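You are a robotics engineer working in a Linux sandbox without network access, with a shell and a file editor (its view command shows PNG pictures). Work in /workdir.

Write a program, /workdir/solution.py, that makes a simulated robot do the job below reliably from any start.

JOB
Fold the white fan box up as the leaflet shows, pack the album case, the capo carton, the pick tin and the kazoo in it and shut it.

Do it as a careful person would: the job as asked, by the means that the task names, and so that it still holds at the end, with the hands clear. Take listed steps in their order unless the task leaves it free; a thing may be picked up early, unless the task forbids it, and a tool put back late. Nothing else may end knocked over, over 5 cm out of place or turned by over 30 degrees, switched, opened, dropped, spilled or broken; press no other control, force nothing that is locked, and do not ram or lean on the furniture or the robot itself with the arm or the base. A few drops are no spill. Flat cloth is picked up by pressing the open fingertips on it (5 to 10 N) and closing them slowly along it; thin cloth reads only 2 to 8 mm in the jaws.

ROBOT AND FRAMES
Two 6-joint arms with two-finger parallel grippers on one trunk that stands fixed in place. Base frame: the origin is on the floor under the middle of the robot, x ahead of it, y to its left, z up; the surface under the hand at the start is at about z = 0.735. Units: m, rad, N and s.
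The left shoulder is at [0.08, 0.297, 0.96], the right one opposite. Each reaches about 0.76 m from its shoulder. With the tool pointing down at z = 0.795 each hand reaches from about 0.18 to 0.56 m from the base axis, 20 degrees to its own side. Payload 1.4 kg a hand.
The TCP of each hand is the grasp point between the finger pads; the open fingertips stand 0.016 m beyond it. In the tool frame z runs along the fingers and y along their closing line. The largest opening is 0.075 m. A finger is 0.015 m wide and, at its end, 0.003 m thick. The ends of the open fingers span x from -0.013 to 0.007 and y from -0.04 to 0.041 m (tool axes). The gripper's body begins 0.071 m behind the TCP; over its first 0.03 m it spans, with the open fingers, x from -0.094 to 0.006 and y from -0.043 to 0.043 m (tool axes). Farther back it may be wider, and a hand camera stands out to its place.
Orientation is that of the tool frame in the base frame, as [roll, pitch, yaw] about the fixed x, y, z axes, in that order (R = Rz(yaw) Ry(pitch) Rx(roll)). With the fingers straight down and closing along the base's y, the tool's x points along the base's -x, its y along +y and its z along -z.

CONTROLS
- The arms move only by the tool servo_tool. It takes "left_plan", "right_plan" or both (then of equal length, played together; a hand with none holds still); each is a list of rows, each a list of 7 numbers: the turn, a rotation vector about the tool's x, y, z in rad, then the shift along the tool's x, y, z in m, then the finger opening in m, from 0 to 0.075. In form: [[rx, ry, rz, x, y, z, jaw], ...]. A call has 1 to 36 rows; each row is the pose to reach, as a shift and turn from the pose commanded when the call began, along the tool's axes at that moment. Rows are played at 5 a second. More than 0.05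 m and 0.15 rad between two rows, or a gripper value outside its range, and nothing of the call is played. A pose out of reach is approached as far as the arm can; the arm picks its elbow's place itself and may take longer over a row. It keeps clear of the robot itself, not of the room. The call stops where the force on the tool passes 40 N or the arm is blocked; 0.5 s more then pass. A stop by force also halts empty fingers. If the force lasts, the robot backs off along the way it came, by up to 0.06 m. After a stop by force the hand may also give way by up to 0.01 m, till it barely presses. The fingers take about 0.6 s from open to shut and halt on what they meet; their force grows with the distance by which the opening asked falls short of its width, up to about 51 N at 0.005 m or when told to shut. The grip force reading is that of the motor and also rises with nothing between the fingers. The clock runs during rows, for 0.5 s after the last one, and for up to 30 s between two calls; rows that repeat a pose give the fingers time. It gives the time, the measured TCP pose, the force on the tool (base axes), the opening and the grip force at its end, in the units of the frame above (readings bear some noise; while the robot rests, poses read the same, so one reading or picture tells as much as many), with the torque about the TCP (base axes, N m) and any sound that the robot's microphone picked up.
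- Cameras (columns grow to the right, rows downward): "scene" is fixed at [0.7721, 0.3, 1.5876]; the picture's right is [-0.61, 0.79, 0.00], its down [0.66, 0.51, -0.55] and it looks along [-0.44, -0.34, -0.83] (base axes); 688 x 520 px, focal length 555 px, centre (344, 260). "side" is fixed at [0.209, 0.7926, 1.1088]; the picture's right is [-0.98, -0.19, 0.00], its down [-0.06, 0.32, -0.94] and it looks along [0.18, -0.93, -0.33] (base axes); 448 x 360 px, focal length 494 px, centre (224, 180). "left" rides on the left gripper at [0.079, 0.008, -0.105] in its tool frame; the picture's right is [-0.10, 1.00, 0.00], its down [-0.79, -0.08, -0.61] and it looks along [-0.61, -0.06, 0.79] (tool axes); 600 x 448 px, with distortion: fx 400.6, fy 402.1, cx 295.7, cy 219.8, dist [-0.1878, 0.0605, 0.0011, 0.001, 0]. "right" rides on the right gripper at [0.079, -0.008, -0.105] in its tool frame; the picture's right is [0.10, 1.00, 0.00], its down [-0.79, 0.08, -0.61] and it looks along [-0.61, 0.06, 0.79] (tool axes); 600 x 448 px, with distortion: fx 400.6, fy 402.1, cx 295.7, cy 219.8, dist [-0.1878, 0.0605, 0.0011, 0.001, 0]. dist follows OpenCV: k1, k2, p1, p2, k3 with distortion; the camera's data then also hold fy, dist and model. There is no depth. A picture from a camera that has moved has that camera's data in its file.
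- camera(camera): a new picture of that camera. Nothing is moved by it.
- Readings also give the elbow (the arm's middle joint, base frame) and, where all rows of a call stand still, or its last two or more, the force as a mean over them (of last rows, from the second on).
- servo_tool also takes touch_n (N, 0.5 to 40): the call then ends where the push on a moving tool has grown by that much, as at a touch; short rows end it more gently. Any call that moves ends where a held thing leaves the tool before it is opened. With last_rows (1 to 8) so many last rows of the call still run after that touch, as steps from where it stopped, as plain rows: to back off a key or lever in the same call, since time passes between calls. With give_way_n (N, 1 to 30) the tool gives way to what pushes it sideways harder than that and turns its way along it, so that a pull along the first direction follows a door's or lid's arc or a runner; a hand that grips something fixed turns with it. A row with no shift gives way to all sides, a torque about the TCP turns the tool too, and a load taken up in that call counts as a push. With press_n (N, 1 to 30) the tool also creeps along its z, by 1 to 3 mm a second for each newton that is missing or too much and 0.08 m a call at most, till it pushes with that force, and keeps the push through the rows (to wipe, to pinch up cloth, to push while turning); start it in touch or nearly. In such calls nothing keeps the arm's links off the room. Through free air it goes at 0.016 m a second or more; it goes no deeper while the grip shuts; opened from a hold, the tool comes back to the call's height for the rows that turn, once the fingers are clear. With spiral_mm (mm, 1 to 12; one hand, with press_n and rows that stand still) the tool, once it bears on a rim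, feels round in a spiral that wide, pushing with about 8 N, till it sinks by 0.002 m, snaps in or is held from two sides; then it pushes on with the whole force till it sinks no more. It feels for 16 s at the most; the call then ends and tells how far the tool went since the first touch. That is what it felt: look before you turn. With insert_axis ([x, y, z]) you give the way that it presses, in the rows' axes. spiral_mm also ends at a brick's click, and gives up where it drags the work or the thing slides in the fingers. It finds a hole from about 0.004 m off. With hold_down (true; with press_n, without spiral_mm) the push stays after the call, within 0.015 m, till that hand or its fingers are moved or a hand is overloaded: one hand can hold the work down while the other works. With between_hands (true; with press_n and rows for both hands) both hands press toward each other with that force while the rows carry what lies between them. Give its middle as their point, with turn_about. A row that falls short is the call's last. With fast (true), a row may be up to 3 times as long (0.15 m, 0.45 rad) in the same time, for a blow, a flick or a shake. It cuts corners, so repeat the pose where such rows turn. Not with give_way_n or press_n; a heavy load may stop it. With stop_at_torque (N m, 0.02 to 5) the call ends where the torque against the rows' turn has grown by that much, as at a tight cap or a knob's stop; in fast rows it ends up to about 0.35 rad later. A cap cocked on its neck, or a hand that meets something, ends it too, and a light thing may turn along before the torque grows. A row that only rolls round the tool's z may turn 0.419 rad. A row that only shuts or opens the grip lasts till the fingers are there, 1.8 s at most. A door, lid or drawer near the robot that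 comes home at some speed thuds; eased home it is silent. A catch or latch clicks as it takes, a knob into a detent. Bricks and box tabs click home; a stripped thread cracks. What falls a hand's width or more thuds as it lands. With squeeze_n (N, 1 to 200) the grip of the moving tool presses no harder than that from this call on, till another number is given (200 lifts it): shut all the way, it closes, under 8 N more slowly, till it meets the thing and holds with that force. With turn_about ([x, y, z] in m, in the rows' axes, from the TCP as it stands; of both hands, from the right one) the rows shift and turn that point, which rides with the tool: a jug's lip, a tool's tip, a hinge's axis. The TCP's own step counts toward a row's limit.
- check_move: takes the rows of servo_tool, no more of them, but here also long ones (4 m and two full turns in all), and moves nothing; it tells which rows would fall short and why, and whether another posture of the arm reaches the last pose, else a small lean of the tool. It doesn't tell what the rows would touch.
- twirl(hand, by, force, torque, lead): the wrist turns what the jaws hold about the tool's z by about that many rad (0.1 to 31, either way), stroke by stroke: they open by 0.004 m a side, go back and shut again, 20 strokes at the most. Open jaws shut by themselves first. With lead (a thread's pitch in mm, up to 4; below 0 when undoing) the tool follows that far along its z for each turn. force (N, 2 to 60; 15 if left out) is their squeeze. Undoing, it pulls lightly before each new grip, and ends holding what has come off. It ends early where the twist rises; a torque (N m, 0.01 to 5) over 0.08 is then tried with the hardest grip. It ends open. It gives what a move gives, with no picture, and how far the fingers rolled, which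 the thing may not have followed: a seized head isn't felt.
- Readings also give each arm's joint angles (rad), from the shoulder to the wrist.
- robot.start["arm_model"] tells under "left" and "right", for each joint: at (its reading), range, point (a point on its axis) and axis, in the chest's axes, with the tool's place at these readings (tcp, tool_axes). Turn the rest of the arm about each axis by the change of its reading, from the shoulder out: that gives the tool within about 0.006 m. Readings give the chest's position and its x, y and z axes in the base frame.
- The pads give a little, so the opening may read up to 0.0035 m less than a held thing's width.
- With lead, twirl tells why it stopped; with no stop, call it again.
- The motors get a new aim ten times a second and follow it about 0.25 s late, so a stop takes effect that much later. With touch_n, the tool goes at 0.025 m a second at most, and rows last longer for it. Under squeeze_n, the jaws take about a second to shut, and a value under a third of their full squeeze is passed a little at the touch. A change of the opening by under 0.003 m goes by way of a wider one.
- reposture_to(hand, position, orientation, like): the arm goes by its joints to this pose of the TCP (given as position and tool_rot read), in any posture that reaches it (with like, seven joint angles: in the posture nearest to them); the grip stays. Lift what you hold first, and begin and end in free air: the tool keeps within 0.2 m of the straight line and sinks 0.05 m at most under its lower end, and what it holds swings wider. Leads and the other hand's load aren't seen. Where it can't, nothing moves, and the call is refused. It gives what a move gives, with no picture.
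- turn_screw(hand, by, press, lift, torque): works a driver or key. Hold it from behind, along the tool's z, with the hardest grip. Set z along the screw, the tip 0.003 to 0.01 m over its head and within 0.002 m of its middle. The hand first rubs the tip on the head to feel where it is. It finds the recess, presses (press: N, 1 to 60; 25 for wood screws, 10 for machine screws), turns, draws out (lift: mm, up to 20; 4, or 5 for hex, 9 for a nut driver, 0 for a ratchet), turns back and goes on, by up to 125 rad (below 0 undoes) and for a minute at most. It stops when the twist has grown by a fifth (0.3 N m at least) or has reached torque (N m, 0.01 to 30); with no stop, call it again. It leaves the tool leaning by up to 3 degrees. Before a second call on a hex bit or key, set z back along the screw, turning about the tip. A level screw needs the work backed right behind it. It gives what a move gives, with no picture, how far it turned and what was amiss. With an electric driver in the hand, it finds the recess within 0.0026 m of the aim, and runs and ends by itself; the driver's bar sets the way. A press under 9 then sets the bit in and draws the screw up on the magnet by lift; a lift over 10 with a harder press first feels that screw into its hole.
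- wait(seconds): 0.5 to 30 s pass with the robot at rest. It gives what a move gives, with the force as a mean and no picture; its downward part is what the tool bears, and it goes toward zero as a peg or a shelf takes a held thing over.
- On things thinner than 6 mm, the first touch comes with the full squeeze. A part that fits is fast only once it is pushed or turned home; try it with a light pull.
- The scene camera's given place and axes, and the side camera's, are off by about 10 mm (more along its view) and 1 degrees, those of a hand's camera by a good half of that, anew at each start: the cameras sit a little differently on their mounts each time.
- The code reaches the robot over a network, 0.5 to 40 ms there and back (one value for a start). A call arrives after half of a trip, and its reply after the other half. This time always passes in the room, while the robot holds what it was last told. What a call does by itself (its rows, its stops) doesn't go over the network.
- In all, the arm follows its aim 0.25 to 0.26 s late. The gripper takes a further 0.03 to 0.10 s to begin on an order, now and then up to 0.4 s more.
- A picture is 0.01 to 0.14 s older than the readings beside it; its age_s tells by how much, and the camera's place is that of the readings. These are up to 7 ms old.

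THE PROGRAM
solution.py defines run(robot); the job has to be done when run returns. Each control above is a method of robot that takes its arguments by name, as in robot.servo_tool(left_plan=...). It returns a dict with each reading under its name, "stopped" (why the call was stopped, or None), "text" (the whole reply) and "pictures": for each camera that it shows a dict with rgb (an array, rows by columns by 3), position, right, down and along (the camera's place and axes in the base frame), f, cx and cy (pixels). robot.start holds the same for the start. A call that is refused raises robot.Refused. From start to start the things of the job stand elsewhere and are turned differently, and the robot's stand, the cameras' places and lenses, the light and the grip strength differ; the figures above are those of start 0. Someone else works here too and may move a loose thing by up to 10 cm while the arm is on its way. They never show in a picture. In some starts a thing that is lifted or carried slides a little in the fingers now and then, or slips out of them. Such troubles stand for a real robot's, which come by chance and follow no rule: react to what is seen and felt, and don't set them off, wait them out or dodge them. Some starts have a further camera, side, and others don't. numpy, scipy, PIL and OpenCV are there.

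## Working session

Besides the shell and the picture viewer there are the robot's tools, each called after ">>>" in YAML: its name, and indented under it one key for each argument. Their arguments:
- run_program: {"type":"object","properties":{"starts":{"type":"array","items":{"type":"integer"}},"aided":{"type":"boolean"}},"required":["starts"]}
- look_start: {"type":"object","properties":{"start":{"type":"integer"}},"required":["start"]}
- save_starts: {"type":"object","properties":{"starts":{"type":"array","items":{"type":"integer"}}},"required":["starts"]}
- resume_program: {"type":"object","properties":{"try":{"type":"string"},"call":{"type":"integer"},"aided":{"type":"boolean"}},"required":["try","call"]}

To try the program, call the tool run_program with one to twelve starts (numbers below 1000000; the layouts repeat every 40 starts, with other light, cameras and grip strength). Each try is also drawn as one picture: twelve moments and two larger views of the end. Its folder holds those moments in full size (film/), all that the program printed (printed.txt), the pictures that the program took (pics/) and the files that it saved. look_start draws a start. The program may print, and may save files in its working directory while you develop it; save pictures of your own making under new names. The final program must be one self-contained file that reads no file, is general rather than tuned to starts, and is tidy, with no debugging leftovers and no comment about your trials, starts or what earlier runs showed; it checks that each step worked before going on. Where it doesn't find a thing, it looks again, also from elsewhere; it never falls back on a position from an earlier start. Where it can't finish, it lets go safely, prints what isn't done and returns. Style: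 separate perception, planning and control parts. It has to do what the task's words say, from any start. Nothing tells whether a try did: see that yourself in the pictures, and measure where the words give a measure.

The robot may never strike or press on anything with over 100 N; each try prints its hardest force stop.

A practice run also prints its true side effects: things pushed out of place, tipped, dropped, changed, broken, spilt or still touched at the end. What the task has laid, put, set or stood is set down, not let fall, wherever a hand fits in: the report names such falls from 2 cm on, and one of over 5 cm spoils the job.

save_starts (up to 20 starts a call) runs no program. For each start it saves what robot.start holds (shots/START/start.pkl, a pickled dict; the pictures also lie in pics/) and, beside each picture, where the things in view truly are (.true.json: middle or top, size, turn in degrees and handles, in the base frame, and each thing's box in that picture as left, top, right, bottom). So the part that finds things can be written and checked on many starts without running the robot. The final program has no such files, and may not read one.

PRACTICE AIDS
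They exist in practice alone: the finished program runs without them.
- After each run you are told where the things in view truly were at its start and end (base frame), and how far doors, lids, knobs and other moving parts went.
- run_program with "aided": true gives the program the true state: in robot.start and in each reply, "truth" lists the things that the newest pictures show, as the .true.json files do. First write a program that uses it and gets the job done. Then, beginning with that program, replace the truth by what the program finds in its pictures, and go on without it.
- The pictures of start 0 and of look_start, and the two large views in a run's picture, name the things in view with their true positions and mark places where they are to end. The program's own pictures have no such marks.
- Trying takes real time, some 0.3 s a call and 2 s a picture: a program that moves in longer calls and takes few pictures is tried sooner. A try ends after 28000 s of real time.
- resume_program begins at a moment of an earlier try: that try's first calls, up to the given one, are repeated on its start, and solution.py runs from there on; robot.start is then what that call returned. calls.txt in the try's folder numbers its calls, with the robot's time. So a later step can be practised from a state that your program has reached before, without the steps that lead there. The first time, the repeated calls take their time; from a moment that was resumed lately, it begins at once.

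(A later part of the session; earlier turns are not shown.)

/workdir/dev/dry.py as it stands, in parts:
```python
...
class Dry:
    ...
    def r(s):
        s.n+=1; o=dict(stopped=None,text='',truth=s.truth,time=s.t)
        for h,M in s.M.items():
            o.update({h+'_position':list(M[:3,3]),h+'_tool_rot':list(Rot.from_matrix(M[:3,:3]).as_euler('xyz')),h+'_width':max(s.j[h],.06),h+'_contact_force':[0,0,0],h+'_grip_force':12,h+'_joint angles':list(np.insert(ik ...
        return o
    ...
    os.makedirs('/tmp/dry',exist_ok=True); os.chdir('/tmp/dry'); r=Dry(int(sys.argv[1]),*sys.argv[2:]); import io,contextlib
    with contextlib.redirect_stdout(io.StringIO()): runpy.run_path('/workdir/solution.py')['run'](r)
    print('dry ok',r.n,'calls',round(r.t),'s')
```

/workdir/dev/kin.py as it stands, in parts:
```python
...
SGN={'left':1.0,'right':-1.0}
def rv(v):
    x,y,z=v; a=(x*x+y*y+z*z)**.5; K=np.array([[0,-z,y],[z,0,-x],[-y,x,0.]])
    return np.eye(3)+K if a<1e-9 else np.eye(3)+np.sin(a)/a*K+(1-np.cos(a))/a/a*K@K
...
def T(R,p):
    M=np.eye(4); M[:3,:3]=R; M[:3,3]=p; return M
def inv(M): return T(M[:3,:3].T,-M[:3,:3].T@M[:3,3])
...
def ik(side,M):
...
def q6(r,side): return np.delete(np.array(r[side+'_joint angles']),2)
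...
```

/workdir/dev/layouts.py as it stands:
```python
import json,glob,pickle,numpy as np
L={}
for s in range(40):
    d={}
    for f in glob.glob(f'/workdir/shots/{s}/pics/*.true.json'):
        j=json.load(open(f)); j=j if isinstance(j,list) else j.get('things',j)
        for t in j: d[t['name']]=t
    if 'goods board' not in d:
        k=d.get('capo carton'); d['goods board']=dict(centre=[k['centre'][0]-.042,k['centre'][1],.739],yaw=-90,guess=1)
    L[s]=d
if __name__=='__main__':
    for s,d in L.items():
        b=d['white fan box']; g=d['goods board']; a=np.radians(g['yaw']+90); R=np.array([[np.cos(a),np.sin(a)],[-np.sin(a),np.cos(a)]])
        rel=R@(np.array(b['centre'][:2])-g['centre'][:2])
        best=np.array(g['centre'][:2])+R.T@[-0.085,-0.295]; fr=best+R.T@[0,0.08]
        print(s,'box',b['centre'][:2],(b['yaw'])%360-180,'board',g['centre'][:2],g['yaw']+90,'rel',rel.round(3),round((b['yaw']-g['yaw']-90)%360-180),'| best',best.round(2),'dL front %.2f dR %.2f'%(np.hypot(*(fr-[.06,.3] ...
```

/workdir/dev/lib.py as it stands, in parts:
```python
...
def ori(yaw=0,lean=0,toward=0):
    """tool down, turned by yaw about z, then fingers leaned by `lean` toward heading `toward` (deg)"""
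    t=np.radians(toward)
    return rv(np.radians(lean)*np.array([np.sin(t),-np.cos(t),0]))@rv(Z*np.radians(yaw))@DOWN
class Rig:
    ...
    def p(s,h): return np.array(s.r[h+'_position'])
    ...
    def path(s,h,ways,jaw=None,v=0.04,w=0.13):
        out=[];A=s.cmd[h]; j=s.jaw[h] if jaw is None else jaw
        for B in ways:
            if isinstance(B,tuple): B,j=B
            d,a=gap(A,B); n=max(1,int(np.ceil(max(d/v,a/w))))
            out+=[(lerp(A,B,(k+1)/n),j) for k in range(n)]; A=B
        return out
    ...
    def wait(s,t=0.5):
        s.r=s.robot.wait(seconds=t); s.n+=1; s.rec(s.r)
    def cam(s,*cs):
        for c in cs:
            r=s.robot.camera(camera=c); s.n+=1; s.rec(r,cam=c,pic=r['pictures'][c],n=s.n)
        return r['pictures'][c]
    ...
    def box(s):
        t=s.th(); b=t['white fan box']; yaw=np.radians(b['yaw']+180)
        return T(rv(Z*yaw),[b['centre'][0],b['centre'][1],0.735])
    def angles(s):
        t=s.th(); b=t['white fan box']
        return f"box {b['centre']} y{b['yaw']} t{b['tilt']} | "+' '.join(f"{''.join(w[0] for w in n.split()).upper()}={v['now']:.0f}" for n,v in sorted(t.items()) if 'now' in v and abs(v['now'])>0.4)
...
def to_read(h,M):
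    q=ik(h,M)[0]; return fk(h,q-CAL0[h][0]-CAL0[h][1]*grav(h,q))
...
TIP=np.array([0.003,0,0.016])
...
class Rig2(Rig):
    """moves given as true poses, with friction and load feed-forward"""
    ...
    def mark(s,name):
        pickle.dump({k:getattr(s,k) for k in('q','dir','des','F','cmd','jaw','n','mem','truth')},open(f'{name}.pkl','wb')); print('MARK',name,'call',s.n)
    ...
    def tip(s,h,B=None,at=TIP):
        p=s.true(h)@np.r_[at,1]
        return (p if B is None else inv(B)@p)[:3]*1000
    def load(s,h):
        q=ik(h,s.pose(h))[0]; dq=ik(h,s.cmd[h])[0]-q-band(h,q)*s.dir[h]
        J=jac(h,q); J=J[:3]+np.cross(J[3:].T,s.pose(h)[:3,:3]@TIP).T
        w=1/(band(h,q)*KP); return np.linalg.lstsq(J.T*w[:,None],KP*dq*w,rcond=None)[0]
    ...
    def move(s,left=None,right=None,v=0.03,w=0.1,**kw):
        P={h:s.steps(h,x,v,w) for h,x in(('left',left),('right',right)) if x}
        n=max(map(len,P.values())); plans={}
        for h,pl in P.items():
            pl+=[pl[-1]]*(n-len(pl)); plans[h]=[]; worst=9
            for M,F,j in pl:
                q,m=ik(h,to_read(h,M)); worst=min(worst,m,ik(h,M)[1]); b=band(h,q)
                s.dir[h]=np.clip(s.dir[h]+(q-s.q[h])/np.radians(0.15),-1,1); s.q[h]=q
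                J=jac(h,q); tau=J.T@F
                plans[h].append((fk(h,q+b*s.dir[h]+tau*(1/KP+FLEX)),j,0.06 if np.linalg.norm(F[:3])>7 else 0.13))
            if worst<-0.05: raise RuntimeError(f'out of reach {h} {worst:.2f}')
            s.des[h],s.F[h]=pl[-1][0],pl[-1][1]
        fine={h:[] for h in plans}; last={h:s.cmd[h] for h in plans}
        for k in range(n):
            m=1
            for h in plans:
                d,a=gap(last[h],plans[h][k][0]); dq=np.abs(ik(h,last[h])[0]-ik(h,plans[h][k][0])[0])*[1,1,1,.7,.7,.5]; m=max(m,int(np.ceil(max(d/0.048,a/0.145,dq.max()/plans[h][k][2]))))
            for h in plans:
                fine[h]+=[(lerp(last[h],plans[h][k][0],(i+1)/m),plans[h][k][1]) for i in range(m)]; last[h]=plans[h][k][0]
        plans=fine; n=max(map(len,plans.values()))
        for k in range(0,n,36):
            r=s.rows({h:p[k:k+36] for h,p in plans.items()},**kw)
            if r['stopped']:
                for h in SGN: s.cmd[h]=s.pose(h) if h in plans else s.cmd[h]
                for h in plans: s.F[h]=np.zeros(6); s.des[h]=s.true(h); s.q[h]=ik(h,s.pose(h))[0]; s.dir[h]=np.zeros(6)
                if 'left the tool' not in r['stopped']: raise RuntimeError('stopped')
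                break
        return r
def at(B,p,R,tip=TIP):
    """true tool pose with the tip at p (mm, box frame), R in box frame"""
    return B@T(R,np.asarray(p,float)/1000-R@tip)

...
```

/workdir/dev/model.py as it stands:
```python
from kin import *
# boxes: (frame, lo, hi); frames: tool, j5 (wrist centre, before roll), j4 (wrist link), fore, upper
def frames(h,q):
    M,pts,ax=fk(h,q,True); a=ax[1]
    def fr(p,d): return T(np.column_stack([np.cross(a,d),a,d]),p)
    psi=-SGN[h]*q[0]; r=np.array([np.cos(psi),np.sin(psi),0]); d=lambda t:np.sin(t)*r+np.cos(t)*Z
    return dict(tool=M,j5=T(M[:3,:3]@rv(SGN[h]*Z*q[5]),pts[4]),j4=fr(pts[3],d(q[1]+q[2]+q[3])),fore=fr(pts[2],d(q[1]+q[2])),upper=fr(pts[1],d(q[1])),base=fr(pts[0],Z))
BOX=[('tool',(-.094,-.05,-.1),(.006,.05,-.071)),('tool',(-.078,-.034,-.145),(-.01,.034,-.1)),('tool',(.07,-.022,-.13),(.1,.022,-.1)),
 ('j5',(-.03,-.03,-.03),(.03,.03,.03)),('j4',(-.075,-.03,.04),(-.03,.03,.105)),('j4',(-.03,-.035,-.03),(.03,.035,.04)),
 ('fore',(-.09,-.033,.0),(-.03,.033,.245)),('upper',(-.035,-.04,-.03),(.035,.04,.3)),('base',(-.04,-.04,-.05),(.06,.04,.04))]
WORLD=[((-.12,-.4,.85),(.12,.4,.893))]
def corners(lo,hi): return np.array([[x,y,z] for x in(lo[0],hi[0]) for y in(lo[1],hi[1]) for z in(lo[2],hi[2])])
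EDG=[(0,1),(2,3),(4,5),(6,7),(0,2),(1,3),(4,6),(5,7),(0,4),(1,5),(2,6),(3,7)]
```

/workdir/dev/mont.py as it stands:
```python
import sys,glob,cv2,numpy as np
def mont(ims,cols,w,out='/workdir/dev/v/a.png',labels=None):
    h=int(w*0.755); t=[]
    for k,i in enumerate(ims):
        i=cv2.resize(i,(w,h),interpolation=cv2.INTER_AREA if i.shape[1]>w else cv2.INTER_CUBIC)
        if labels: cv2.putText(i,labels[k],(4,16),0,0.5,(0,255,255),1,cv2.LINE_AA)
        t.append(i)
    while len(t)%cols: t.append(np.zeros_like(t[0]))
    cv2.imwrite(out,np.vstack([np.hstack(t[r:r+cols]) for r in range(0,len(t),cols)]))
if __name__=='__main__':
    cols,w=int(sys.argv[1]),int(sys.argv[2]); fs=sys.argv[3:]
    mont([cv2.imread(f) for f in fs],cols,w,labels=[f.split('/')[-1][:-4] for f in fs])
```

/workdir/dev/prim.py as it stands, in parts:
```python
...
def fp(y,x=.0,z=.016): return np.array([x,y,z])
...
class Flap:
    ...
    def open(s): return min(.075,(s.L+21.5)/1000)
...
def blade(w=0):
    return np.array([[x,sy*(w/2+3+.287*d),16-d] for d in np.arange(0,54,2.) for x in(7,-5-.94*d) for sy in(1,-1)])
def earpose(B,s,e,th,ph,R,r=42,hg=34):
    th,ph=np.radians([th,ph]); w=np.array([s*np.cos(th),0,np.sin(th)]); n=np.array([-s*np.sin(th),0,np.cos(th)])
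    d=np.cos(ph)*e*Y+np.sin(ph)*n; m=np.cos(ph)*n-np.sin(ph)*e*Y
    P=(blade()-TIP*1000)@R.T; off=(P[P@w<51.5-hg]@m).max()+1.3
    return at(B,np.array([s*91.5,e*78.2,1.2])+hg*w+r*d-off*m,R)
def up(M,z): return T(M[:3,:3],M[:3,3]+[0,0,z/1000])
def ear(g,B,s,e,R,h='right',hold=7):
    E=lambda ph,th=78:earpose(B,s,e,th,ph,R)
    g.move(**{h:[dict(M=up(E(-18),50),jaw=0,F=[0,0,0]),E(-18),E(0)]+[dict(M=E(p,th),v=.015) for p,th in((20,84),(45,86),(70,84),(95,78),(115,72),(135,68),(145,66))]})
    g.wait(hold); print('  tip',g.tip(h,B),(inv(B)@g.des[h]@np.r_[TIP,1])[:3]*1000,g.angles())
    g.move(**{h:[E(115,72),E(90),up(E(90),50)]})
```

```bash
cd /workdir; ls runs/035_start0/film runs/035_start0/pics; cat runs/035_start0/calls.txt | tail -14 | cut -c1-150; python3 dev/mont.py 2 600 $(ls runs/035_start0/pics/*.png | tail -4)
```

```text
runs/035_start0/film:
00_89s.png
01_96s.png
02_108s.png
03_114s.png
04_128s.png
05_136s.png
06_163s.png
07_167s.png
08_186s.png
09_188s.png
10_202s.png
11_206s.png

runs/035_start0/pics:
089_scene.json
089_scene.png
092_left.json
092_left.png
093_scene.json
093_scene.png
098_scene.json
098_scene.png
103_scene.json
103_scene.png
63 167.5 s camera
64 171.8 s servo_tool
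65 173.7 s servo_tool
66 173.7 s camera
67 173.8 s camera
68 178.6 s servo_tool
69 186.1 s wait
70 187.6 s servo_tool
71 187.7 s camera
72 192.9 s servo_tool
73 200.4 s wait
74 201.9 s servo_tool
75 202.0 s camera
76 206.0 s servo_tool
```

View /workdir/dev/v/a.png

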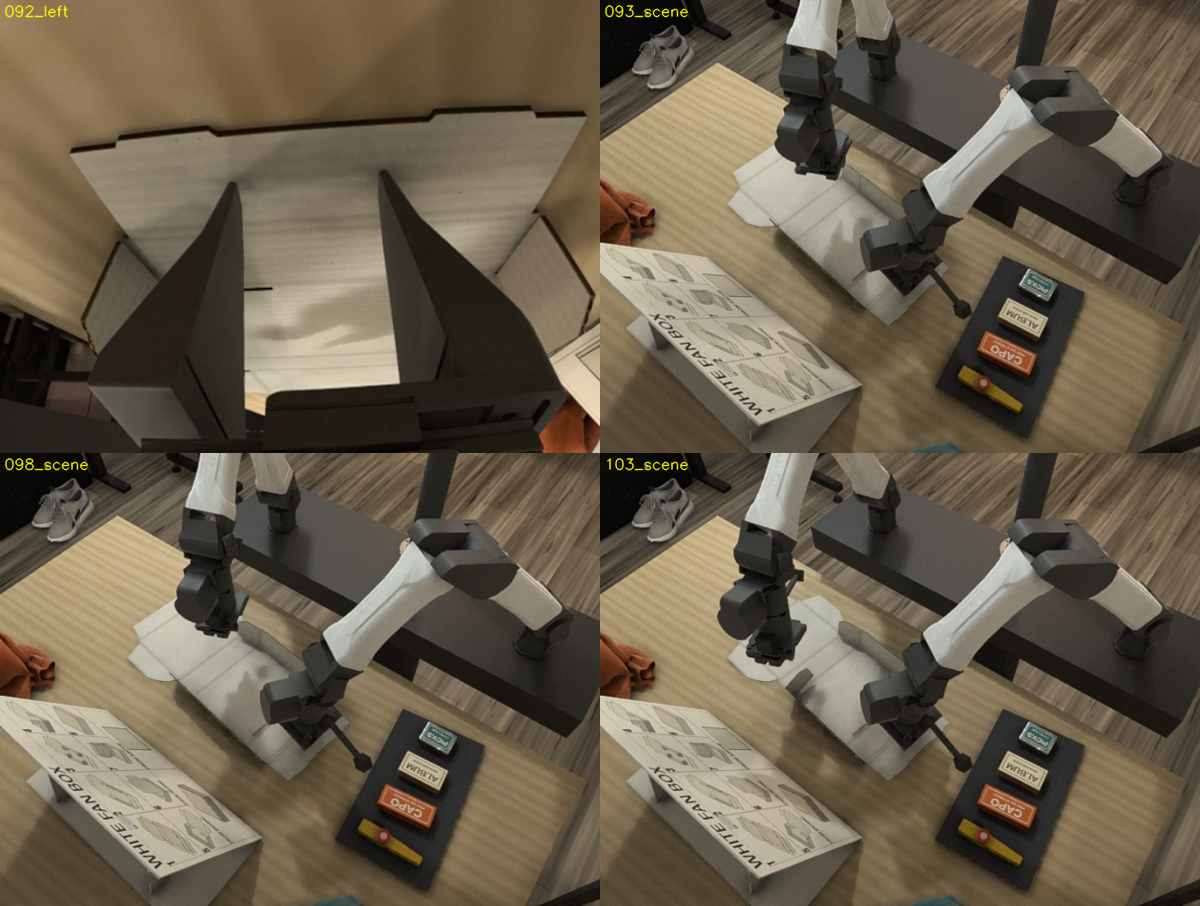

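```bash
cd /workdir; cat > dev/coll.py <<'E'
from model import *
def surf(lo,hi,step=.03):
    g=[np.linspace(a,b,max(2,int(np.ceil((b-a)/step))+1)) for a,b in zip(lo,hi)]
    P=np.stack(np.meshgrid(*g,indexing='ij'),-1).reshape(-1,3)
    return P[(np.isclose(P,lo)|np.isclose(P,hi)).any(1)]
PTS=[surf(lo,hi) for f,lo,hi in BOX]
def sdf(P,M,lo,hi):
    Q=(P-M[:3,3])@M[:3,:3]; d=np.maximum(np.array(lo)-Q,Q-np.array(hi))
    return np.linalg.norm(np.maximum(d,0),axis=1)+np.minimum(d.max(1),0)
def cloud(h,q):
    F=frames(h,q); return [P@F[f][:3,:3].T+F[f][:3,3] for P,(f,lo,hi) in zip(PTS,BOX)],F
def armarm(ql,qr):
    A,Fl=cloud('left',ql); Bc,Fr=cloud('right',qr); best=(9,)
    for i,(f,lo,hi) in enumerate(BOX):
        for j in range(len(BOX)):
            best=min(best,(sdf(A[j],Fr[f],lo,hi).min(),'L%d'%j,'R%d'%i),(sdf(Bc[j],Fl[f],lo,hi).min(),'L%d'%i,'R%d'%j))
    return best
PLATE=((-.12,-.42,.793),(.178,.42,.857))
def plate(h,q):
    A,F=cloud(h,q); return min((sdf(a,np.eye(4),*PLATE).min(),i) for i,a in enumerate(A[:7]))
E
python3 - <<'E'
import sys; sys.path.insert(0,'dev')
from coll import *; from lib import *
L=pickle.load(open('runs/035_start0/log.pkl','rb'))
for l in L[-3:]:
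    print(armarm(ik('left',l['cmd']['left'])[0],ik('right',l['cmd']['right'])[0]),armarm(q6(l['r'],'left'),q6(l['r'],'right')))
print(L[-1]['r']['text'][:1500])
E
```

```text
(np.float64(0.16245034117944548), 'L4', 'R0') (np.float64(0.14899055224238233), 'L4', 'R0')
(np.float64(0.16245034117944548), 'L4', 'R0') (np.float64(0.14899055224238233), 'L4', 'R0')
(np.float64(0.04661427845925736), 'L4', 'R0') (np.float64(0.0052419632724834886), 'L0', 'R0')
time: 206.0
left_position: [0.4164, 0.0437, 0.7553]
left_tool_rot: [3.108, 0.377, 1.396]
left_contact_force: [-0.9, 0.2, 15.7]
left_moment: [0.06, -0.25, 0.04]
left_width: 0.05
left_grip_force: 0.1
left_joint angles: [0.586, 0.787, 0.0, 1.648, 0.518, 1.241, -1.122]
left_elbow: [0.2331, 0.185, 1.146]
right_position: [0.5213, -0.0102, 0.7896]
right_tool_rot: [3.11, 0.363, -2.532]
right_contact_force: [4.4, 1.5, -0.1]
right_moment: [0.0, 0.03, 0.01]
right_width: 0.0
right_grip_force: 38.5
right_joint angles: [0.55, 1.093, 0.0, 0.925, 0.764, 1.518, -0.056]
right_elbow: [0.277, -0.1672, 1.082]
right hand out of reach, approached as far as the arm can: row 17 (row 17: the arm would meet the other arm; short by 0.007 m and 0.0 rad)
right joints allow a turn about the tool's z of: [1.222, 0.0]
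chest position: [-0.0002, 0.0001, 0.96]
chest axes: [[1.0, 0.0, 0.0002], [0.0, 1.0, 0.0], [-0.0002, 0.0, 1.0]]
```

```bash
cd /workdir; python3 - <<'E'
import sys; sys.path.insert(0,'dev')
from layouts import *
for s,d in L.items():
    b=d['white fan box']; g=d['goods board']; e=d.get('box leaflet',{})
    print(f"{s}: box {b['centre'][0]:.2f},{b['centre'][1]:.2f},{b['yaw']%360-180:.0f} brd {g['centre'][0]:.2f},{g['centre'][1]:.2f},{g['yaw']+90:.0f} lf",*[f'{v:.2f}' for v in e.get('centre',[])[:2]],round(e.get('yaw',-90)+90),end=' | ' if s%2==0 else '\n')
print(L[0].get('box leaflet'),L[1].get('box leaflet'))
E
```

```text
0: box 0.34,-0.06,8 brd 0.39,0.26,8 lf 0 | 1: box 0.46,-0.09,16 brd 0.44,0.25,7 lf 0
2: box 0.49,-0.15,33 brd 0.54,0.22,0 lf 0 | 3: box 0.35,-0.07,-35 brd 0.39,0.22,3 lf 0
4: box 0.38,-0.18,-42 brd 0.39,0.17,0 lf 0 | 5: box 0.38,-0.15,28 brd 0.39,0.17,0 lf 0
6: box 0.45,-0.17,1 brd 0.44,0.12,0 lf 0 | 7: box 0.31,-0.12,-7 brd 0.34,0.19,5 lf 0
8: box 0.39,-0.21,-35 brd 0.39,0.10,0 lf 0 | 9: box 0.40,-0.14,10 brd 0.44,0.27,0 lf 0
10: box 0.35,-0.16,-18 brd 0.39,0.16,-1 lf 0 | 11: box 0.35,-0.08,19 brd 0.34,0.27,0 lf 0
12: box 0.40,-0.30,-26 brd 0.44,0.09,0 lf 0 | 13: box 0.33,-0.20,-24 brd 0.39,0.12,-2 lf 0
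14: box 0.47,-0.27,-25 brd 0.44,0.07,0 lf 0 | 15: box 0.29,-0.25,2 brd 0.34,0.14,1 lf 0
16: box 0.38,-0.21,1 brd 0.39,0.11,0 lf 0 | 17: box 0.53,-0.11,-22 brd 0.49,0.22,0 lf 0
18: box 0.47,-0.14,-29 brd 0.44,0.27,2 lf 0 | 19: box 0.47,-0.33,-7 brd 0.54,0.09,-7 lf 0
20: box 0.44,-0.20,12 brd 0.39,0.16,0 lf 0 | 21: box 0.34,-0.05,-4 brd 0.39,0.27,-2 lf 0
22: box 0.36,-0.14,-3 brd 0.39,0.20,-4 lf 0 | 23: box 0.41,-0.07,1 brd 0.44,0.24,5 lf 0
24: box 0.42,-0.14,7 brd 0.39,0.22,0 lf 0 | 25: box 0.37,-0.10,-48 brd 0.39,0.24,-5 lf 0
26: box 0.32,-0.11,-8 brd 0.34,0.22,0 lf 0 | 27: box 0.40,-0.27,0 brd 0.44,0.07,0 lf 0
28: box 0.49,-0.27,-23 brd 0.49,0.09,0 lf 0 | 29: box 0.49,-0.24,22 brd 0.44,0.24,6 lf 0
30: box 0.28,-0.20,9 brd 0.34,0.17,0 lf 0 | 31: box 0.35,-0.18,-23 brd 0.39,0.17,0 lf 0
32: box 0.33,-0.16,18 brd 0.39,0.15,-6 lf 0 | 33: box 0.48,-0.20,-32 brd 0.44,0.22,0 lf 0
34: box 0.54,-0.14,-29 brd 0.49,0.22,0 lf 0 | 35: box 0.56,-0.21,-29 brd 0.54,0.20,7 lf 0
36: box 0.42,-0.18,-24 brd 0.49,0.17,0 lf 0 | 37: box 0.42,-0.20,17 brd 0.44,0.17,0 lf 0
38: box 0.38,-0.33,6 brd 0.39,0.08,0 lf 0 | 39: box 0.32,-0.20,0 brd 0.34,0.17,0 lf 0
None None
```

```bash
cd /workdir; python3 - <<'E'
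s=open('dev/prim.py').read()
i=s.index('def ear(')
s=s[:i]+'''def ear(g,B,s,e,R,h='right',hold=7):
    E=lambda ph,th,hg:earpose(B,s,e,th,ph,R,46,hg)
    g.move(**{h:[dict(M=up(E(-15,76,18),60),jaw=0.002,F=[0,0,0]),E(-15,76,18),E(0,77,18)]+[dict(M=E(*p),v=.015) for p in((20,86,20),(45,87,28),(70,85,35),(95,78,35),(115,72,33),(135,68,30),(150,66,30))]})
    g.wait(hold); print('  tip',g.tip(h,B),(inv(B)@g.des[h]@np.r_[TIP,1])[:3]*1000,g.angles())
    g.move(**{h:[E(115,72,33),E(85,76,35),up(E(85,76,35),45)]})
'''
open('dev/prim.py','w').write(s)
s=open('dev/lib.py').read()
s=s.replace("        fine={h:[] for h in plans}","""        if type(s.robot).__name__=='Dry':
            import coll
            C=[{h:ik(h,plans[h][k][0] if h in plans else s.cmd[h])[0] for h in SGN} for k in range(n)]+[{h:ik(h,to_read(h,P[h][k][0] if h in P else s.des[h]))[0] for h in SGN} for k in range(n)]
            a=min(coll.armarm(c['left'],c['right']) for c in C); b=min((*coll.plate(h,c[h]),h) for c in C for h in plans)
            if a[0]<.025 or b[0]<.02: import sys; print('call',s.n,'arm %.3f'%a[0],a[1:],'plate %.3f'%b[0],b[1:],file=sys.stderr)
        fine={h:[] for h in plans}""")
open('dev/lib.py','w').write(s)
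E
cat > solution.py <<'E'
import sys; sys.path.insert(0,'/workdir/dev')
from prim import *
@guarded
def run(robot,G):
    g=Rig2(robot,'/workdir/runs/034_start0/near.pkl'); G.append(g); B=g.mem['B']
    R=ori(-20,35,-80); c=fp(-.003,.003)
    g.move(right=[at(B,[-60,-100,110],ori(0))],left=[dict(M=at(B,[-20,180,110],R,c),jaw=.002)])
    g.move(left=[at(B,[-20,180,10],R,c),dict(M=at(B,[-20,180,2],R,c),F=[0,0,-10],at=c)])
    for s,e,R in((-1,-1,ori(-55,25,10)),(1,-1,ori(20,10,30)),(1,1,ori(0,22,55)),(-1,1,ori(20,30,40))):
        g.cam('scene'); B=g.box(); ear(g,B,s,e,R)
    g.move(right=[at(B,[-30,-130,110],ori(30))])
    g.cam('scene','left'); print(g.angles())
    g.mem['B']=g.box(); g.mark('ears')
E
python3 dev/dry.py 0 runs/034_start0/near.pkl
```

```text
dry ok 22 calls 66 scall 66 arm 0.184 ('L0', 'R2') plate -0.032 (2, 'right')
call 78 arm 0.045 ('L0', 'R0') plate -0.031 (2, 'right')
call 80 arm 0.065 ('L0', 'R0') plate 0.019 (2, 'right')
```

```bash
cd /workdir; cat >> dev/coll.py <<'E'
ALL=np.vstack(PTS[:7]); IDX=np.concatenate([[i]*len(p) for i,p in enumerate(PTS[:7])])
def margin(h,Ms,other=None,why=False):
    o='left' if h=='right' else 'right'; Fo=frames(o,ik(o,other)[0]) if other is not None else None; r=[9,9,9]
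    for M in Ms:
        q,m=ik(h,M); r[0]=min(r[0],(m-.05)*.15)
        if r[0]<-.01 and not why: return r[0]
        P=np.vstack(cloud(h,q)[0][:7]); r[1]=min(r[1],sdf(P,np.eye(4),*PLATE).min()-.012)
        if Fo: r[2]=min(r[2],min(sdf(P,Fo[f],lo,hi).min() for f,lo,hi in BOX[:7])-.02)
    return np.array(r)*1000 if why else min(r)
E
cat >> dev/prim.py <<'E'
import coll,itertools
def earori(B,s,e,other):
    best=(-9,)
    for yaw,a,b in itertools.product(range(-105,136,15),range(-20,41,10),range(-20,31,10)):
        R=ori(yaw,np.hypot(a,b),np.degrees(np.arctan2(b,a))); P=(blade()-TIP*1000)@R.T; P=P[abs(P[:,2]-30)<4]
        slope=max((P@[-s*np.cos(p),-e*np.sin(p),0]).max()/30 for p in(.35,.7))
        cost=.01*max(slope,0)+.00005*np.hypot(a,b)
        if .015-cost<best[0]: continue
        m=coll.margin('right',[earpose(B,s,e,80,p,R,46,20) for p in(-15,45,90,145)]+[up(earpose(B,s,e,80,-15,R,46,20),60)],other)
        best=max(best,(min(m,.015)-cost,yaw,a,b,slope,m))
    print('  ear',s,e,np.round(best,3).tolist()); _,yaw,a,b,*_=best
    return ori(yaw,np.hypot(a,b),np.degrees(np.arctan2(b,a)))
E
cat > solution.py <<'E'
import sys; sys.path.insert(0,'/workdir/dev')
from prim import *
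@guarded
def run(robot,G):
    g=Rig2(robot,'/workdir/runs/034_start0/near.pkl'); G.append(g); B=g.mem['B']
    R=ori(-20,35,-80); c=fp(-.003,.003)
    g.move(right=[at(B,[-60,-100,110],ori(0))],left=[dict(M=at(B,[-20,180,110],R,c),jaw=.002)])
    g.move(left=[at(B,[-20,180,10],R,c),dict(M=at(B,[-20,180,2],R,c),F=[0,0,-10],at=c)])
    for s,e in((-1,-1),(1,-1),(1,1),(-1,1)):
        g.cam('scene'); B=g.box(); ear(g,B,s,e,earori(B,s,e,g.des['left']))
    g.move(right=[at(B,[-30,-130,110],ori(30))])
    g.cam('scene','left'); print(g.angles())
    g.mem['B']=g.box(); g.mark('ears')
E
sed -i 's/with contextlib.redirect_stdout(io.StringIO()):/with contextlib.redirect_stdout(sys.stdout if os.environ.get("V") else io.StringIO()):/' dev/dry.py
time V=1 python3 dev/dry.py 0 runs/034_start0/near.pkl | grep -v tip
```

```text
  ear -1 -1 [0.008, 45.0, -20.0, -20.0, 0.597, 0.026]
  ear 1 -1 [0.013, -15.0, 0.0, 30.0, 0.008, 0.061]
  ear 1 1 [0.005, 30.0, 10.0, 30.0, 0.885, 0.016]
  ear -1 1 [0.01, 90.0, 20.0, 20.0, 0.363, 0.019]
box [np.float64(0.4), np.float64(-0.118), np.float64(0.735)] y-186.99999999999997 t0 | L=0 RLW=0
MARK ears call 84
dry ok 22 calls 69 s
real	0m6.786s
user	0m6.600s
sys	0m0.107s
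```

>>> resume_program:
  try: "034_start0"
  call: 63
  aided: true

```text
start 0: the program ran to its end; ended at 246 s after 21 calls; force stops 0; side effects: fan box inner is still touched; picture: runs/036_start0/film.png
truly, at the start (base frame, m): white fan box middle [0.335, -0.064, 0.736], turned -172.0 degrees; album case middle [0.357, 0.255, 0.754], turned -84.0 degrees; white fan box inside top [0.335, -0.066, 0.738], turned -172.0 degrees; capo carton middle [0.432, 0.265, 0.755], turned -81.0 degrees; pick tin middle [0.279, 0.245, 0.753], turned -87.0 degrees; kazoo middle [0.501, 0.274, 0.756], turned -86.0 degrees; white fan box right side middle [0.218, -0.081, 0.736], turned to 0.0 degrees (shut 90.0, open 0.0); white fan box front wall middle [0.32, 0.043, 0.736], turned to -0.0 degrees (shut 90.0, open 0.0); white fan box right front ear middle [0.203, 0.026, 0.736], turned to -0.0 degrees (shut 90.0, open 0.0); white fan box wall top middle [0.316, 0.073, 0.736], turned to -0.0 degrees (shut 90.0, open 0.0); white fan box inner wall middle [0.312, 0.102, 0.736], turned to 0.0 degrees (shut 90.0, open 0.0); white fan box right back ear middle [0.233, -0.187, 0.736], turned to 0.0 degrees (shut 90.0, open 0.0); white fan box back wall middle [0.35, -0.171, 0.736], turned to -0.0 degrees (shut 90.0, open 0.0); white fan box left side middle [0.452, -0.048, 0.736], turned to 0.0 degrees (shut 90.0, open 0.0); white fan box left front ear middle [0.437, 0.059, 0.736], turned to -0.0 degrees (shut 90.0, open 0.0); goods board middle [0.39, 0.259, 0.739], turned -82.0 degrees
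truly, at the end (base frame, m): white fan box middle [0.414, -0.119, 0.737], turned 177.0 degrees; album case middle [0.357, 0.255, 0.754], turned -84.0 degrees; white fan box inside top [0.414, -0.121, 0.738], turned 177.0 degrees; capo carton middle [0.432, 0.265, 0.755], turned -81.0 degrees; pick tin middle [0.279, 0.245, 0.753], turned -87.0 degrees; kazoo middle [0.501, 0.274, 0.756], turned -86.0 degrees; white fan box inner wall middle [0.423, 0.048, 0.736], turned to 0.1 degrees (shut 90.0, open 0.0); white fan box wall top middle [0.422, 0.019, 0.736], turned to -0.0 degrees (shut 90.0, open 0.0); white fan box front wall middle [0.42, -0.011, 0.737], turned to -0.1 degrees (shut 90.0, open 0.0); white fan box right front ear middle [0.346, -0.035, 0.771], turned to 85.3 degrees (shut 90.0, open 0.0); white fan box right back ear middle [0.309, -0.221, 0.762], turned to 1.2 degrees (shut 90.0, open 0.0); white fan box back wall middle [0.408, -0.228, 0.737], turned to 0.0 degrees (shut 90.0, open 0.0); white fan box left front ear middle [0.487, -0.042, 0.769], turned to 84.3 degrees (shut 90.0, open 0.0); white fan box left back ear middle [0.478, -0.2, 0.769], turned to 92.8 degrees (shut 90.0, open 0.0); white fan box lid middle [0.403, -0.33, 0.737], turned to -0.0 degrees (shut 90.0, open 0.0); white fan box right lid wing middle [0.295, -0.328, 0.737], turned to 0.5 degrees (shut 90.0, open 0.0)
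truly, parts that move: white fan box right side turns from 90 (shut) to 0 (open) degrees: 0 at the start, 0 to 79.8 on the way, 70.9 at the end; white fan box front wall turns from 90 (shut) to 0 (open) degrees: -0 at the start, -1.2 to 0.3 on the way, -0.1 at the end; white fan box right front ear turns from 90 (shut) to 0 (open) degrees: -0 at the start, -0.2 to 144.8 on the way, 85.3 at the end; white fan box wall top turns from 90 (shut) to 0 (open) degrees: -0 at the start, -0.1 to 0.3 on the way, -0 at the end; white fan box inner wall turns from 90 (shut) to 0 (open) degrees: 0 at the start, 0 to 0.6 on the way, 0.1 at the end; white fan box right back ear turns from 90 (shut) to 0 (open) degrees: 0 at the start, -1.1 to 1.2 on the way, 1.2 at the end; white fan box back wall turns from 90 (shut) to 0 (open) degrees: -0 at the start, -0 to 0.3 on the way, 0 at the end; white fan box left side turns from 90 (shut) to 0 (open) degrees: 0 at the start, 0 to 79 on the way, 78 at the end
  ear -1 -1 [0.008, 45.0, -20.0, -20.0, 0.597, 0.026]
  tip [-79.9 -42.5  36.2] [-79.4 -40.4  39.4] box [0.418, -0.118, 0.737] y178.0 t0 | FW=-1 IW=1 LS=76 RBE=1 RLW=0 RS=68
  ear 1 -1 [0.012, -45.0, 0.0, 20.0, 0.173, 0.025]
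  tip [ 75.4 -45.5  36.7] [ 77.4 -41.7  40.3] box [0.414, -0.119, 0.737] y177.0 t0 | LBE=157 LLW=1 LS=67 RBE=1 RLW=0 RS=68
  ear 1 1 [0.004, -15.0, 10.0, 20.0, 0.941, 0.018]
  tip [69.6 55.7 50. ] [67.1 48.2 44.9] box [0.414, -0.119, 0.737] y177.0 t0 | LBE=93 LFE=143 LLW=1 LS=79 RBE=1 RLW=0 RS=68
  ear -1 1 [0.01, 90.0, 20.0, 20.0, 0.363, 0.025]
  tip [-68.9  54.3  47.2] [-71.7  45.3  42.9] box [0.414, -0.119, 0.737] y177.0 t0 | FW=-0 LBE=93 LFE=84 LLW=1 LS=78 RBE=1 RFE=145 RLW=0 RS=80
box [0.414, -0.119, 0.737] y177.0 t0 | LBE=93 LFE=84 LLW=1 LS=78 RBE=1 RFE=85 RLW=0 RS=71
MARK ears call 84
```

```bash
cd /workdir; python3 - <<'E'
import sys; sys.path.insert(0,'dev')
from lib import *
L=pickle.load(open('runs/036_start0/log.pkl','rb'))
for l in L[:7]:
    t={x['name']:x for x in l['truth']}; print(l.get('cam'),t['white fan box']['centre'],t['white fan box']['yaw'],t['white fan box right side']['now'],l['r']['right_position'],l['r']['left_position'],l['r']['left_contact_force'])
E
python3 dev/mont.py 2 600 runs/036_start0/pics/*_scene.png runs/036_start0/pics/*left.png; ls runs/036_start0/pics/*.png runs/036_start0/film
```

```text
None [0.4, -0.118, 0.737] 173.0 76.2 [0.3301, -0.2092, 0.8621] [0.4038, 0.0631, 0.8559] [0.0, 0.5, 0.5]
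None [0.4, -0.118, 0.737] 173.0 76.1 [0.3303, -0.2092, 0.8621] [0.3986, 0.0664, 0.754] [0.6, 1.0, 13.9]
scene [0.4, -0.118, 0.737] 173.0 76.1 [0.3303, -0.2092, 0.8621] [0.3986, 0.0664, 0.754] [0.6, 1.0, 13.9]
None [0.418, -0.118, 0.737] 178.0 68.5 [0.3203, -0.1432, 0.7867] [0.399, 0.065, 0.754] [1.3, 0.6, 14.6]
None [0.418, -0.118, 0.737] 178.0 67.8 [0.3199, -0.1433, 0.7866] [0.399, 0.065, 0.754] [0.9, 0.6, 13.9]
None [0.418, -0.118, 0.737] 178.0 67.7 [0.3243, -0.2535, 0.8392] [0.399, 0.065, 0.754] [0.0, 2.3, 15.0]
scene [0.418, -0.118, 0.737] 178.0 67.7 [0.3243, -0.2535, 0.8392] [0.399, 0.065, 0.754] [0.0, 2.3, 15.0]
runs/036_start0/pics/090_scene.png
runs/036_start0/pics/093_scene.png
runs/036_start0/pics/098_scene.png
runs/036_start0/pics/103_scene.png
runs/036_start0/pics/108_scene.png
runs/036_start0/pics/114_scene.png
runs/036_start0/pics/115_left.png

runs/036_start0/film:
00_167s.png
01_167s.png
02_174s.png
03_190s.png
04_192s.png
05_207s.png
06_209s.png
07_224s.png
08_225s.png
09_242s.png
10_246s.png
11_246s.png
```

View /workdir/dev/v/a.png

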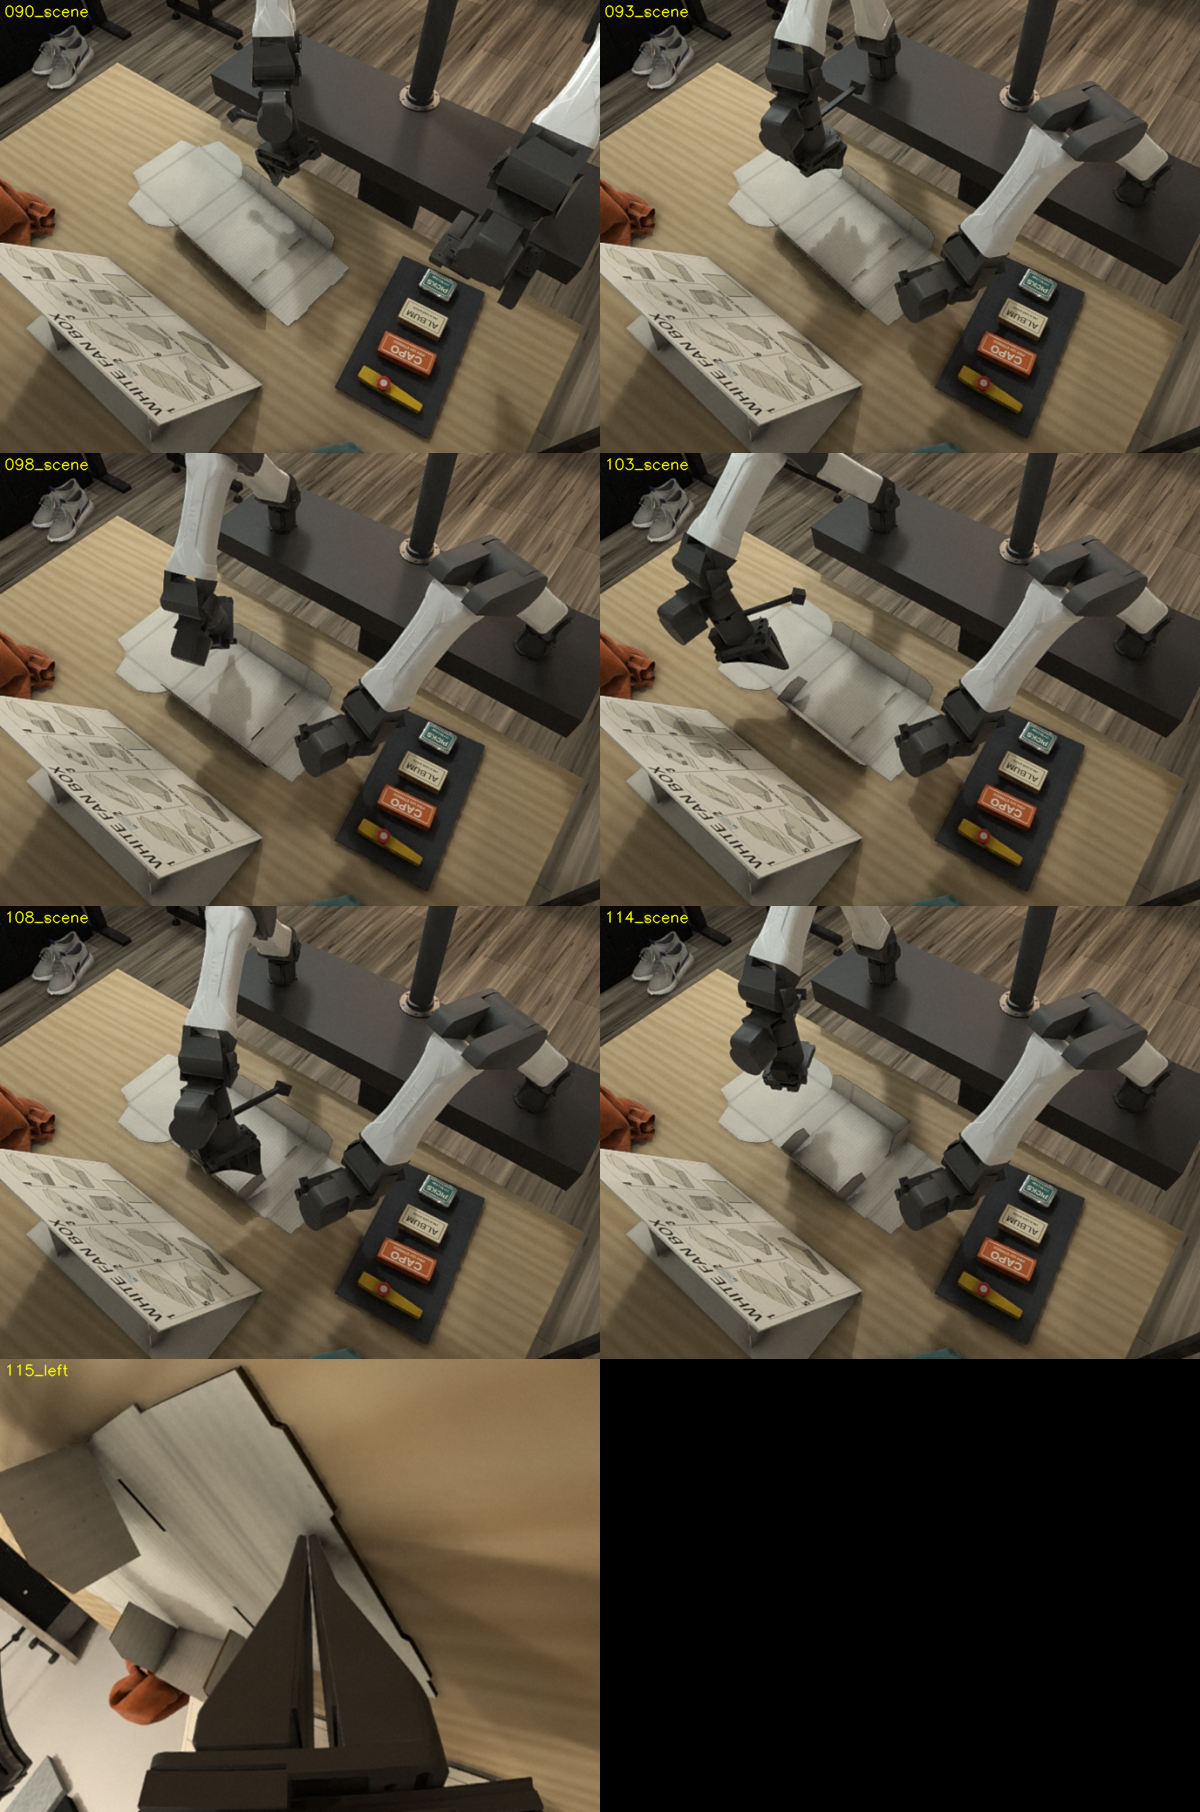

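```bash
cd /workdir; python3 - <<'E'
s=open('dev/prim.py').read()
s=s.replace("for d in np.arange(0,54,2.) for x in(7,-5-.94*d)","for d in np.arange(0,72,2.) for x in(7,-5-.94*d-.73*max(0,d-53))")
s=s.replace("(135,68,30),(150,66,30))","(135,72,30),(140,72,30))")
s+='''
def lean2(yaw,a,b):
    return ori(yaw,np.hypot(a,b),np.degrees(np.arctan2(b,a)))
def hold(g,B,p,R,N,h='right',z0=110):
    c=fp(0,.003); A=lambda z:at(B,[p[0],p[1],z],R,c)
    g.move(**{h:[dict(M=A(z0),jaw=.002,F=[0,0,0]),A(10),dict(M=A(2),F=[0,0,-N],at=c)]})
def unhold(g,h,z=100): g.move(**{h:[dict(F=[0,0,0]),up(g.des[h],z)]})
class Chain:
    def __init__(s,g,B,gam=20,u=0): s.g,s.B,s.gam,s.u=g,B,gam,u; s.Rb=B[:3,:3]
    def R(s,lam): return ori(0,lam,-90)@rv(Y*np.radians(s.gam))
    def pa(s,w): return fp(-w/2,-.005 if s.gam>0 else .007)
    def pb(s,w): return fp(w/2,-.005 if s.gam>0 else .007)
    def M(s,v,z,lam,p): return at(s.B,[s.u,v,z],s.R(lam),p)
    def F(s,v,z): return s.Rb@[0,v,z]
    def go(s,W,**k): return s.g.move(left=W,**k)
    def st(s,l):
        g=s.g; w=g.r['left_width']; print(f"  {l}: w={w*1000:.1f} A{g.tip('left',s.B,s.pa(w))} B{g.tip('left',s.B,s.pb(w))} f={s.Rb.T@g.f('left')}",g.angles())
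    def lift(s,P=7,lam=3):
        w=.04; b=s.pb(w); L=110.5
        s.go([dict(M=s.M(202,60,lam,b),jaw=w,F=[0,0,0]),s.M(202,8,lam,b),dict(M=s.M(202,0,lam,b),F=[0,0,-1.5],at=b,n=2),dict(M=s.M(190,0,lam,b),F=s.F(-3,-1.5),at=b,n=4),dict(F=s.F(-P,-1),at=b,n=3)]); s.st('edge')
        L=s.g.tip('left',s.B,b)[1]-81.5; W=[]
        for t in (1,2,4,6,9,12,16,20,25,30,35,40,45,50,56,62,68,75,82,90):
            a=np.radians(t); p=np.interp(t,[30,70],[P,3]); T_=2.1*min(1,t/8)
            W.append(dict(M=s.M(81.5+L*np.cos(a),L*np.sin(a),lam,b),F=s.F(-p*np.cos(a)-T_*np.sin(a),-p*np.sin(a)+T_*np.cos(a)),at=b,n=1))
        for k in range(0,20,5): s.go(W[k:k+5]); s.st('lift')
        s.g.wait(4); s.go([dict(M=s.M(170,100,lam,b),F=[0,0,0]),s.M(170,140,lam,b)])
'''
open('dev/prim.py','w').write(s)
E
cat > solution.py <<'E'
import sys; sys.path.insert(0,'/workdir/dev')
from prim import *
@guarded
def run(robot,G):
    g=Rig2(robot,'/workdir/runs/036_start0/ears.pkl'); G.append(g); B=g.mem['B']
    ear(g,B,-1,-1,lean2(85,12,25))
    g.move(right=[at(B,[-30,-100,130],ori(30))])
    unhold(g,'left'); g.cam('scene'); B=g.mem['B']=g.box(); print(g.angles())
    hold(g,B,(0,-40),lean2(0,5,25),18); g.mark('held')
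    c=Chain(g,B,-15); print(c.R(0)[:,2]); c.lift()
    g.cam('scene'); print(g.angles()); g.mem['B']=g.box(); g.mark('lifted')
E
V=1 python3 dev/dry.py 0 runs/036_start0/ears.pkl | cut -c1-100 | grep -v lift
```

```text
  tip [-64.5 -50.2  41.5] [-64.5 -50.2  41.5] box [np.float64(0.414), np.float64(-0.119), np.float64
box [np.float64(0.414), np.float64(-0.119), np.float64(0.735)] y-183.00000000000003 t0 | LBE=93 LLW=
MARK held call 91
[ 0.3  0.  -1. ]
  edge: w=60.0 A[  0.  140.1   2.6] B[  0.  200.   -0.5] f=[0. 0. 0.] box [np.float64(0.414), np.flo
box [np.float64(0.414), np.float64(-0.119), np.float64(0.735)] y-183.00000000000003 t0 | LBE=93 LLW=
dry ok 16 calls 39 s
```

>>> resume_program:
  try: "036_start0"
  call: 84
  aided: true

```text
start 0: the program ran to its end; ended at 287 s after 15 calls; force stops 0; side effects: fan box is still touched; fan box left back ear is still touched; picture: runs/037_start0/film.png
truly, at the start (base frame, m): white fan box middle [0.335, -0.064, 0.736], turned -172.0 degrees; album case middle [0.357, 0.255, 0.754], turned -84.0 degrees; white fan box inside top [0.335, -0.066, 0.738], turned -172.0 degrees; capo carton middle [0.432, 0.265, 0.755], turned -81.0 degrees; pick tin middle [0.279, 0.245, 0.753], turned -87.0 degrees; kazoo middle [0.501, 0.274, 0.756], turned -86.0 degrees; white fan box right side middle [0.218, -0.081, 0.736], turned to 0.0 degrees (shut 90.0, open 0.0); white fan box front wall middle [0.32, 0.043, 0.736], turned to -0.0 degrees (shut 90.0, open 0.0); white fan box right front ear middle [0.203, 0.026, 0.736], turned to -0.0 degrees (shut 90.0, open 0.0); white fan box wall top middle [0.316, 0.073, 0.736], turned to -0.0 degrees (shut 90.0, open 0.0); white fan box inner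 wall middle [0.312, 0.102, 0.736], turned to 0.0 degrees (shut 90.0, open 0.0); white fan box right back ear middle [0.233, -0.187, 0.736], turned to 0.0 degrees (shut 90.0, open 0.0); white fan box back wall middle [0.35, -0.171, 0.736], turned to -0.0 degrees (shut 90.0, open 0.0); white fan box left side middle [0.452, -0.048, 0.736], turned to 0.0 degrees (shut 90.0, open 0.0); white fan box left front ear middle [0.437, 0.059, 0.736], turned to -0.0 degrees (shut 90.0, open 0.0); goods board middle [0.39, 0.259, 0.739], turned -82.0 degrees
truly, at the end (base frame, m): white fan box middle [0.419, -0.12, 0.736], turned 178.0 degrees; album case middle [0.357, 0.255, 0.754], turned -84.0 degrees; white fan box inside top [0.419, -0.121, 0.738], turned 178.0 degrees; capo carton middle [0.432, 0.265, 0.755], turned -81.0 degrees; pick tin middle [0.279, 0.245, 0.753], turned -87.0 degrees; kazoo middle [0.501, 0.274, 0.756], turned -86.0 degrees; white fan box back wall middle [0.416, -0.228, 0.736], turned to 0.2 degrees (shut 90.0, open 0.0); white fan box right back ear middle [0.343, -0.199, 0.772], turned to 82.0 degrees (shut 90.0, open 0.0); white fan box left back ear middle [0.479, -0.203, 0.763], turned to 84.5 degrees (shut 90.0, open 0.0); white fan box right side middle [0.318, -0.116, 0.761], turned to 68.7 degrees (shut 90.0, open 0.0); white fan box left side middle [0.511, -0.123, 0.763], turned to 89.0 degrees (shut 90.0, open 0.0); white fan box right front ear middle [0.348, -0.037, 0.772], turned to 85.1 degrees (shut 90.0, open 0.0); white fan box left front ear middle [0.485, -0.041, 0.764], turned to 84.1 degrees (shut 90.0, open 0.0); white fan box wall top middle [0.424, 0.018, 0.737], turned to -0.3 degrees (shut 90.0, open 0.0); white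 fan box inner wall middle [0.425, 0.048, 0.737], turned to -0.3 degrees (shut 90.0, open 0.0); white fan box front wall middle [0.423, -0.012, 0.737], turned to 0.3 degrees (shut 90.0, open 0.0)
truly, parts that move: white fan box right side turns from 90 (shut) to 0 (open) degrees: 0 at the start, 0 to 79.8 on the way, 68.7 at the end; white fan box front wall turns from 90 (shut) to 0 (open) degrees: -0 at the start, -1.2 to 4.5 on the way, 0.3 at the end; white fan box right front ear turns from 90 (shut) to 0 (open) degrees: -0 at the start, -0.2 to 144.8 on the way, 85.1 at the end; white fan box wall top turns from 90 (shut) to 0 (open) degrees: -0 at the start, -0.3 to 3.6 on the way, -0.3 at the end; white fan box inner wall turns from 90 (shut) to 0 (open) degrees: 0 at the start, -0.3 to 3.2 on the way, -0.3 at the end; white fan box right back ear turns from 90 (shut) to 0 (open) degrees: 0 at the start, -1.1 to 139.6 on the way, 82 at the end; white fan box back wall turns from 90 (shut) to 0 (open) degrees: -0 at the start, -0 to 0.3 on the way, 0.2 at the end; white fan box left side turns from 90 (shut) to 0 (open) degrees: 0 at the start, 0 to 89 on the way, 89 at the end
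  tip [-65.3 -54.7  40.6] [-64.5 -50.2  41.5] box [0.415, -0.119, 0.737] y177.0 t0 | LBE=93 LFE=84 LLW=1 LS=78 RBE=140 RFE=85 RLW=0 RS=76
box [0.415, -0.119, 0.737] y177.0 t0 | LBE=93 LFE=84 LLW=1 LS=78 RBE=82 RFE=85 RLW=0 RS=69
MARK held call 91
[ 0.3  0.  -1. ]
  edge: w=40.8 A[ -3.  150.6   4.6] B[ -3.  191.4   2.7] f=[-3.   8.6  2.8] box [0.419, -0.12, 0.736] y178.0 t0 | LBE=85 LFE=84 LLW=1 LS=89 RBE=82 RFE=85 RLW=0 RS=69
  lift: w=41.0 A[ -2.9 149.6  21.2] B[ -3.  190.5  19.4] f=[-0.5  7.  -0.6] box [0.419, -0.12, 0.736] y178.0 t0 | FW=4 IW=3 LBE=85 LFE=84 LLW=1 LS=89 RBE=82 RFE=85 RLW=0 RS=69 WT=4
  lift: w=40.5 A[-3.1 98.6 65.7] B[ -1.9 138.6  59.3] f=[-1.8  0.8 -0.5] box [0.419, -0.12, 0.736] y178.0 t0 | LBE=85 LFE=84 LLW=1 LS=89 RBE=82 RFE=85 RLW=0 RS=69
  lift: w=40.5 A[-3.9 79.9 90.1] B[ -3.5 120.2  85.3] f=[-2.2  1.9 -0.3] box [0.419, -0.12, 0.736] y178.0 t0 | LBE=85 LFE=84 LLW=1 LS=89 RBE=82 RFE=85 RLW=0 RS=69
  lift: w=40.5 A[ -5.9  32.1 102.3] B[-5.7 72.5 99.4] f=[-3.6  3.7 -0.2] box [0.419, -0.12, 0.736] y178.0 t0 | LBE=85 LFE=84 LLW=1 LS=89 RBE=82 RFE=85 RLW=0 RS=69
box [0.419, -0.12, 0.736] y178.0 t0 | LBE=84 LFE=84 LLW=1 LS=89 RBE=82 RFE=85 RLW=0 RS=69
MARK lifted call 99
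```

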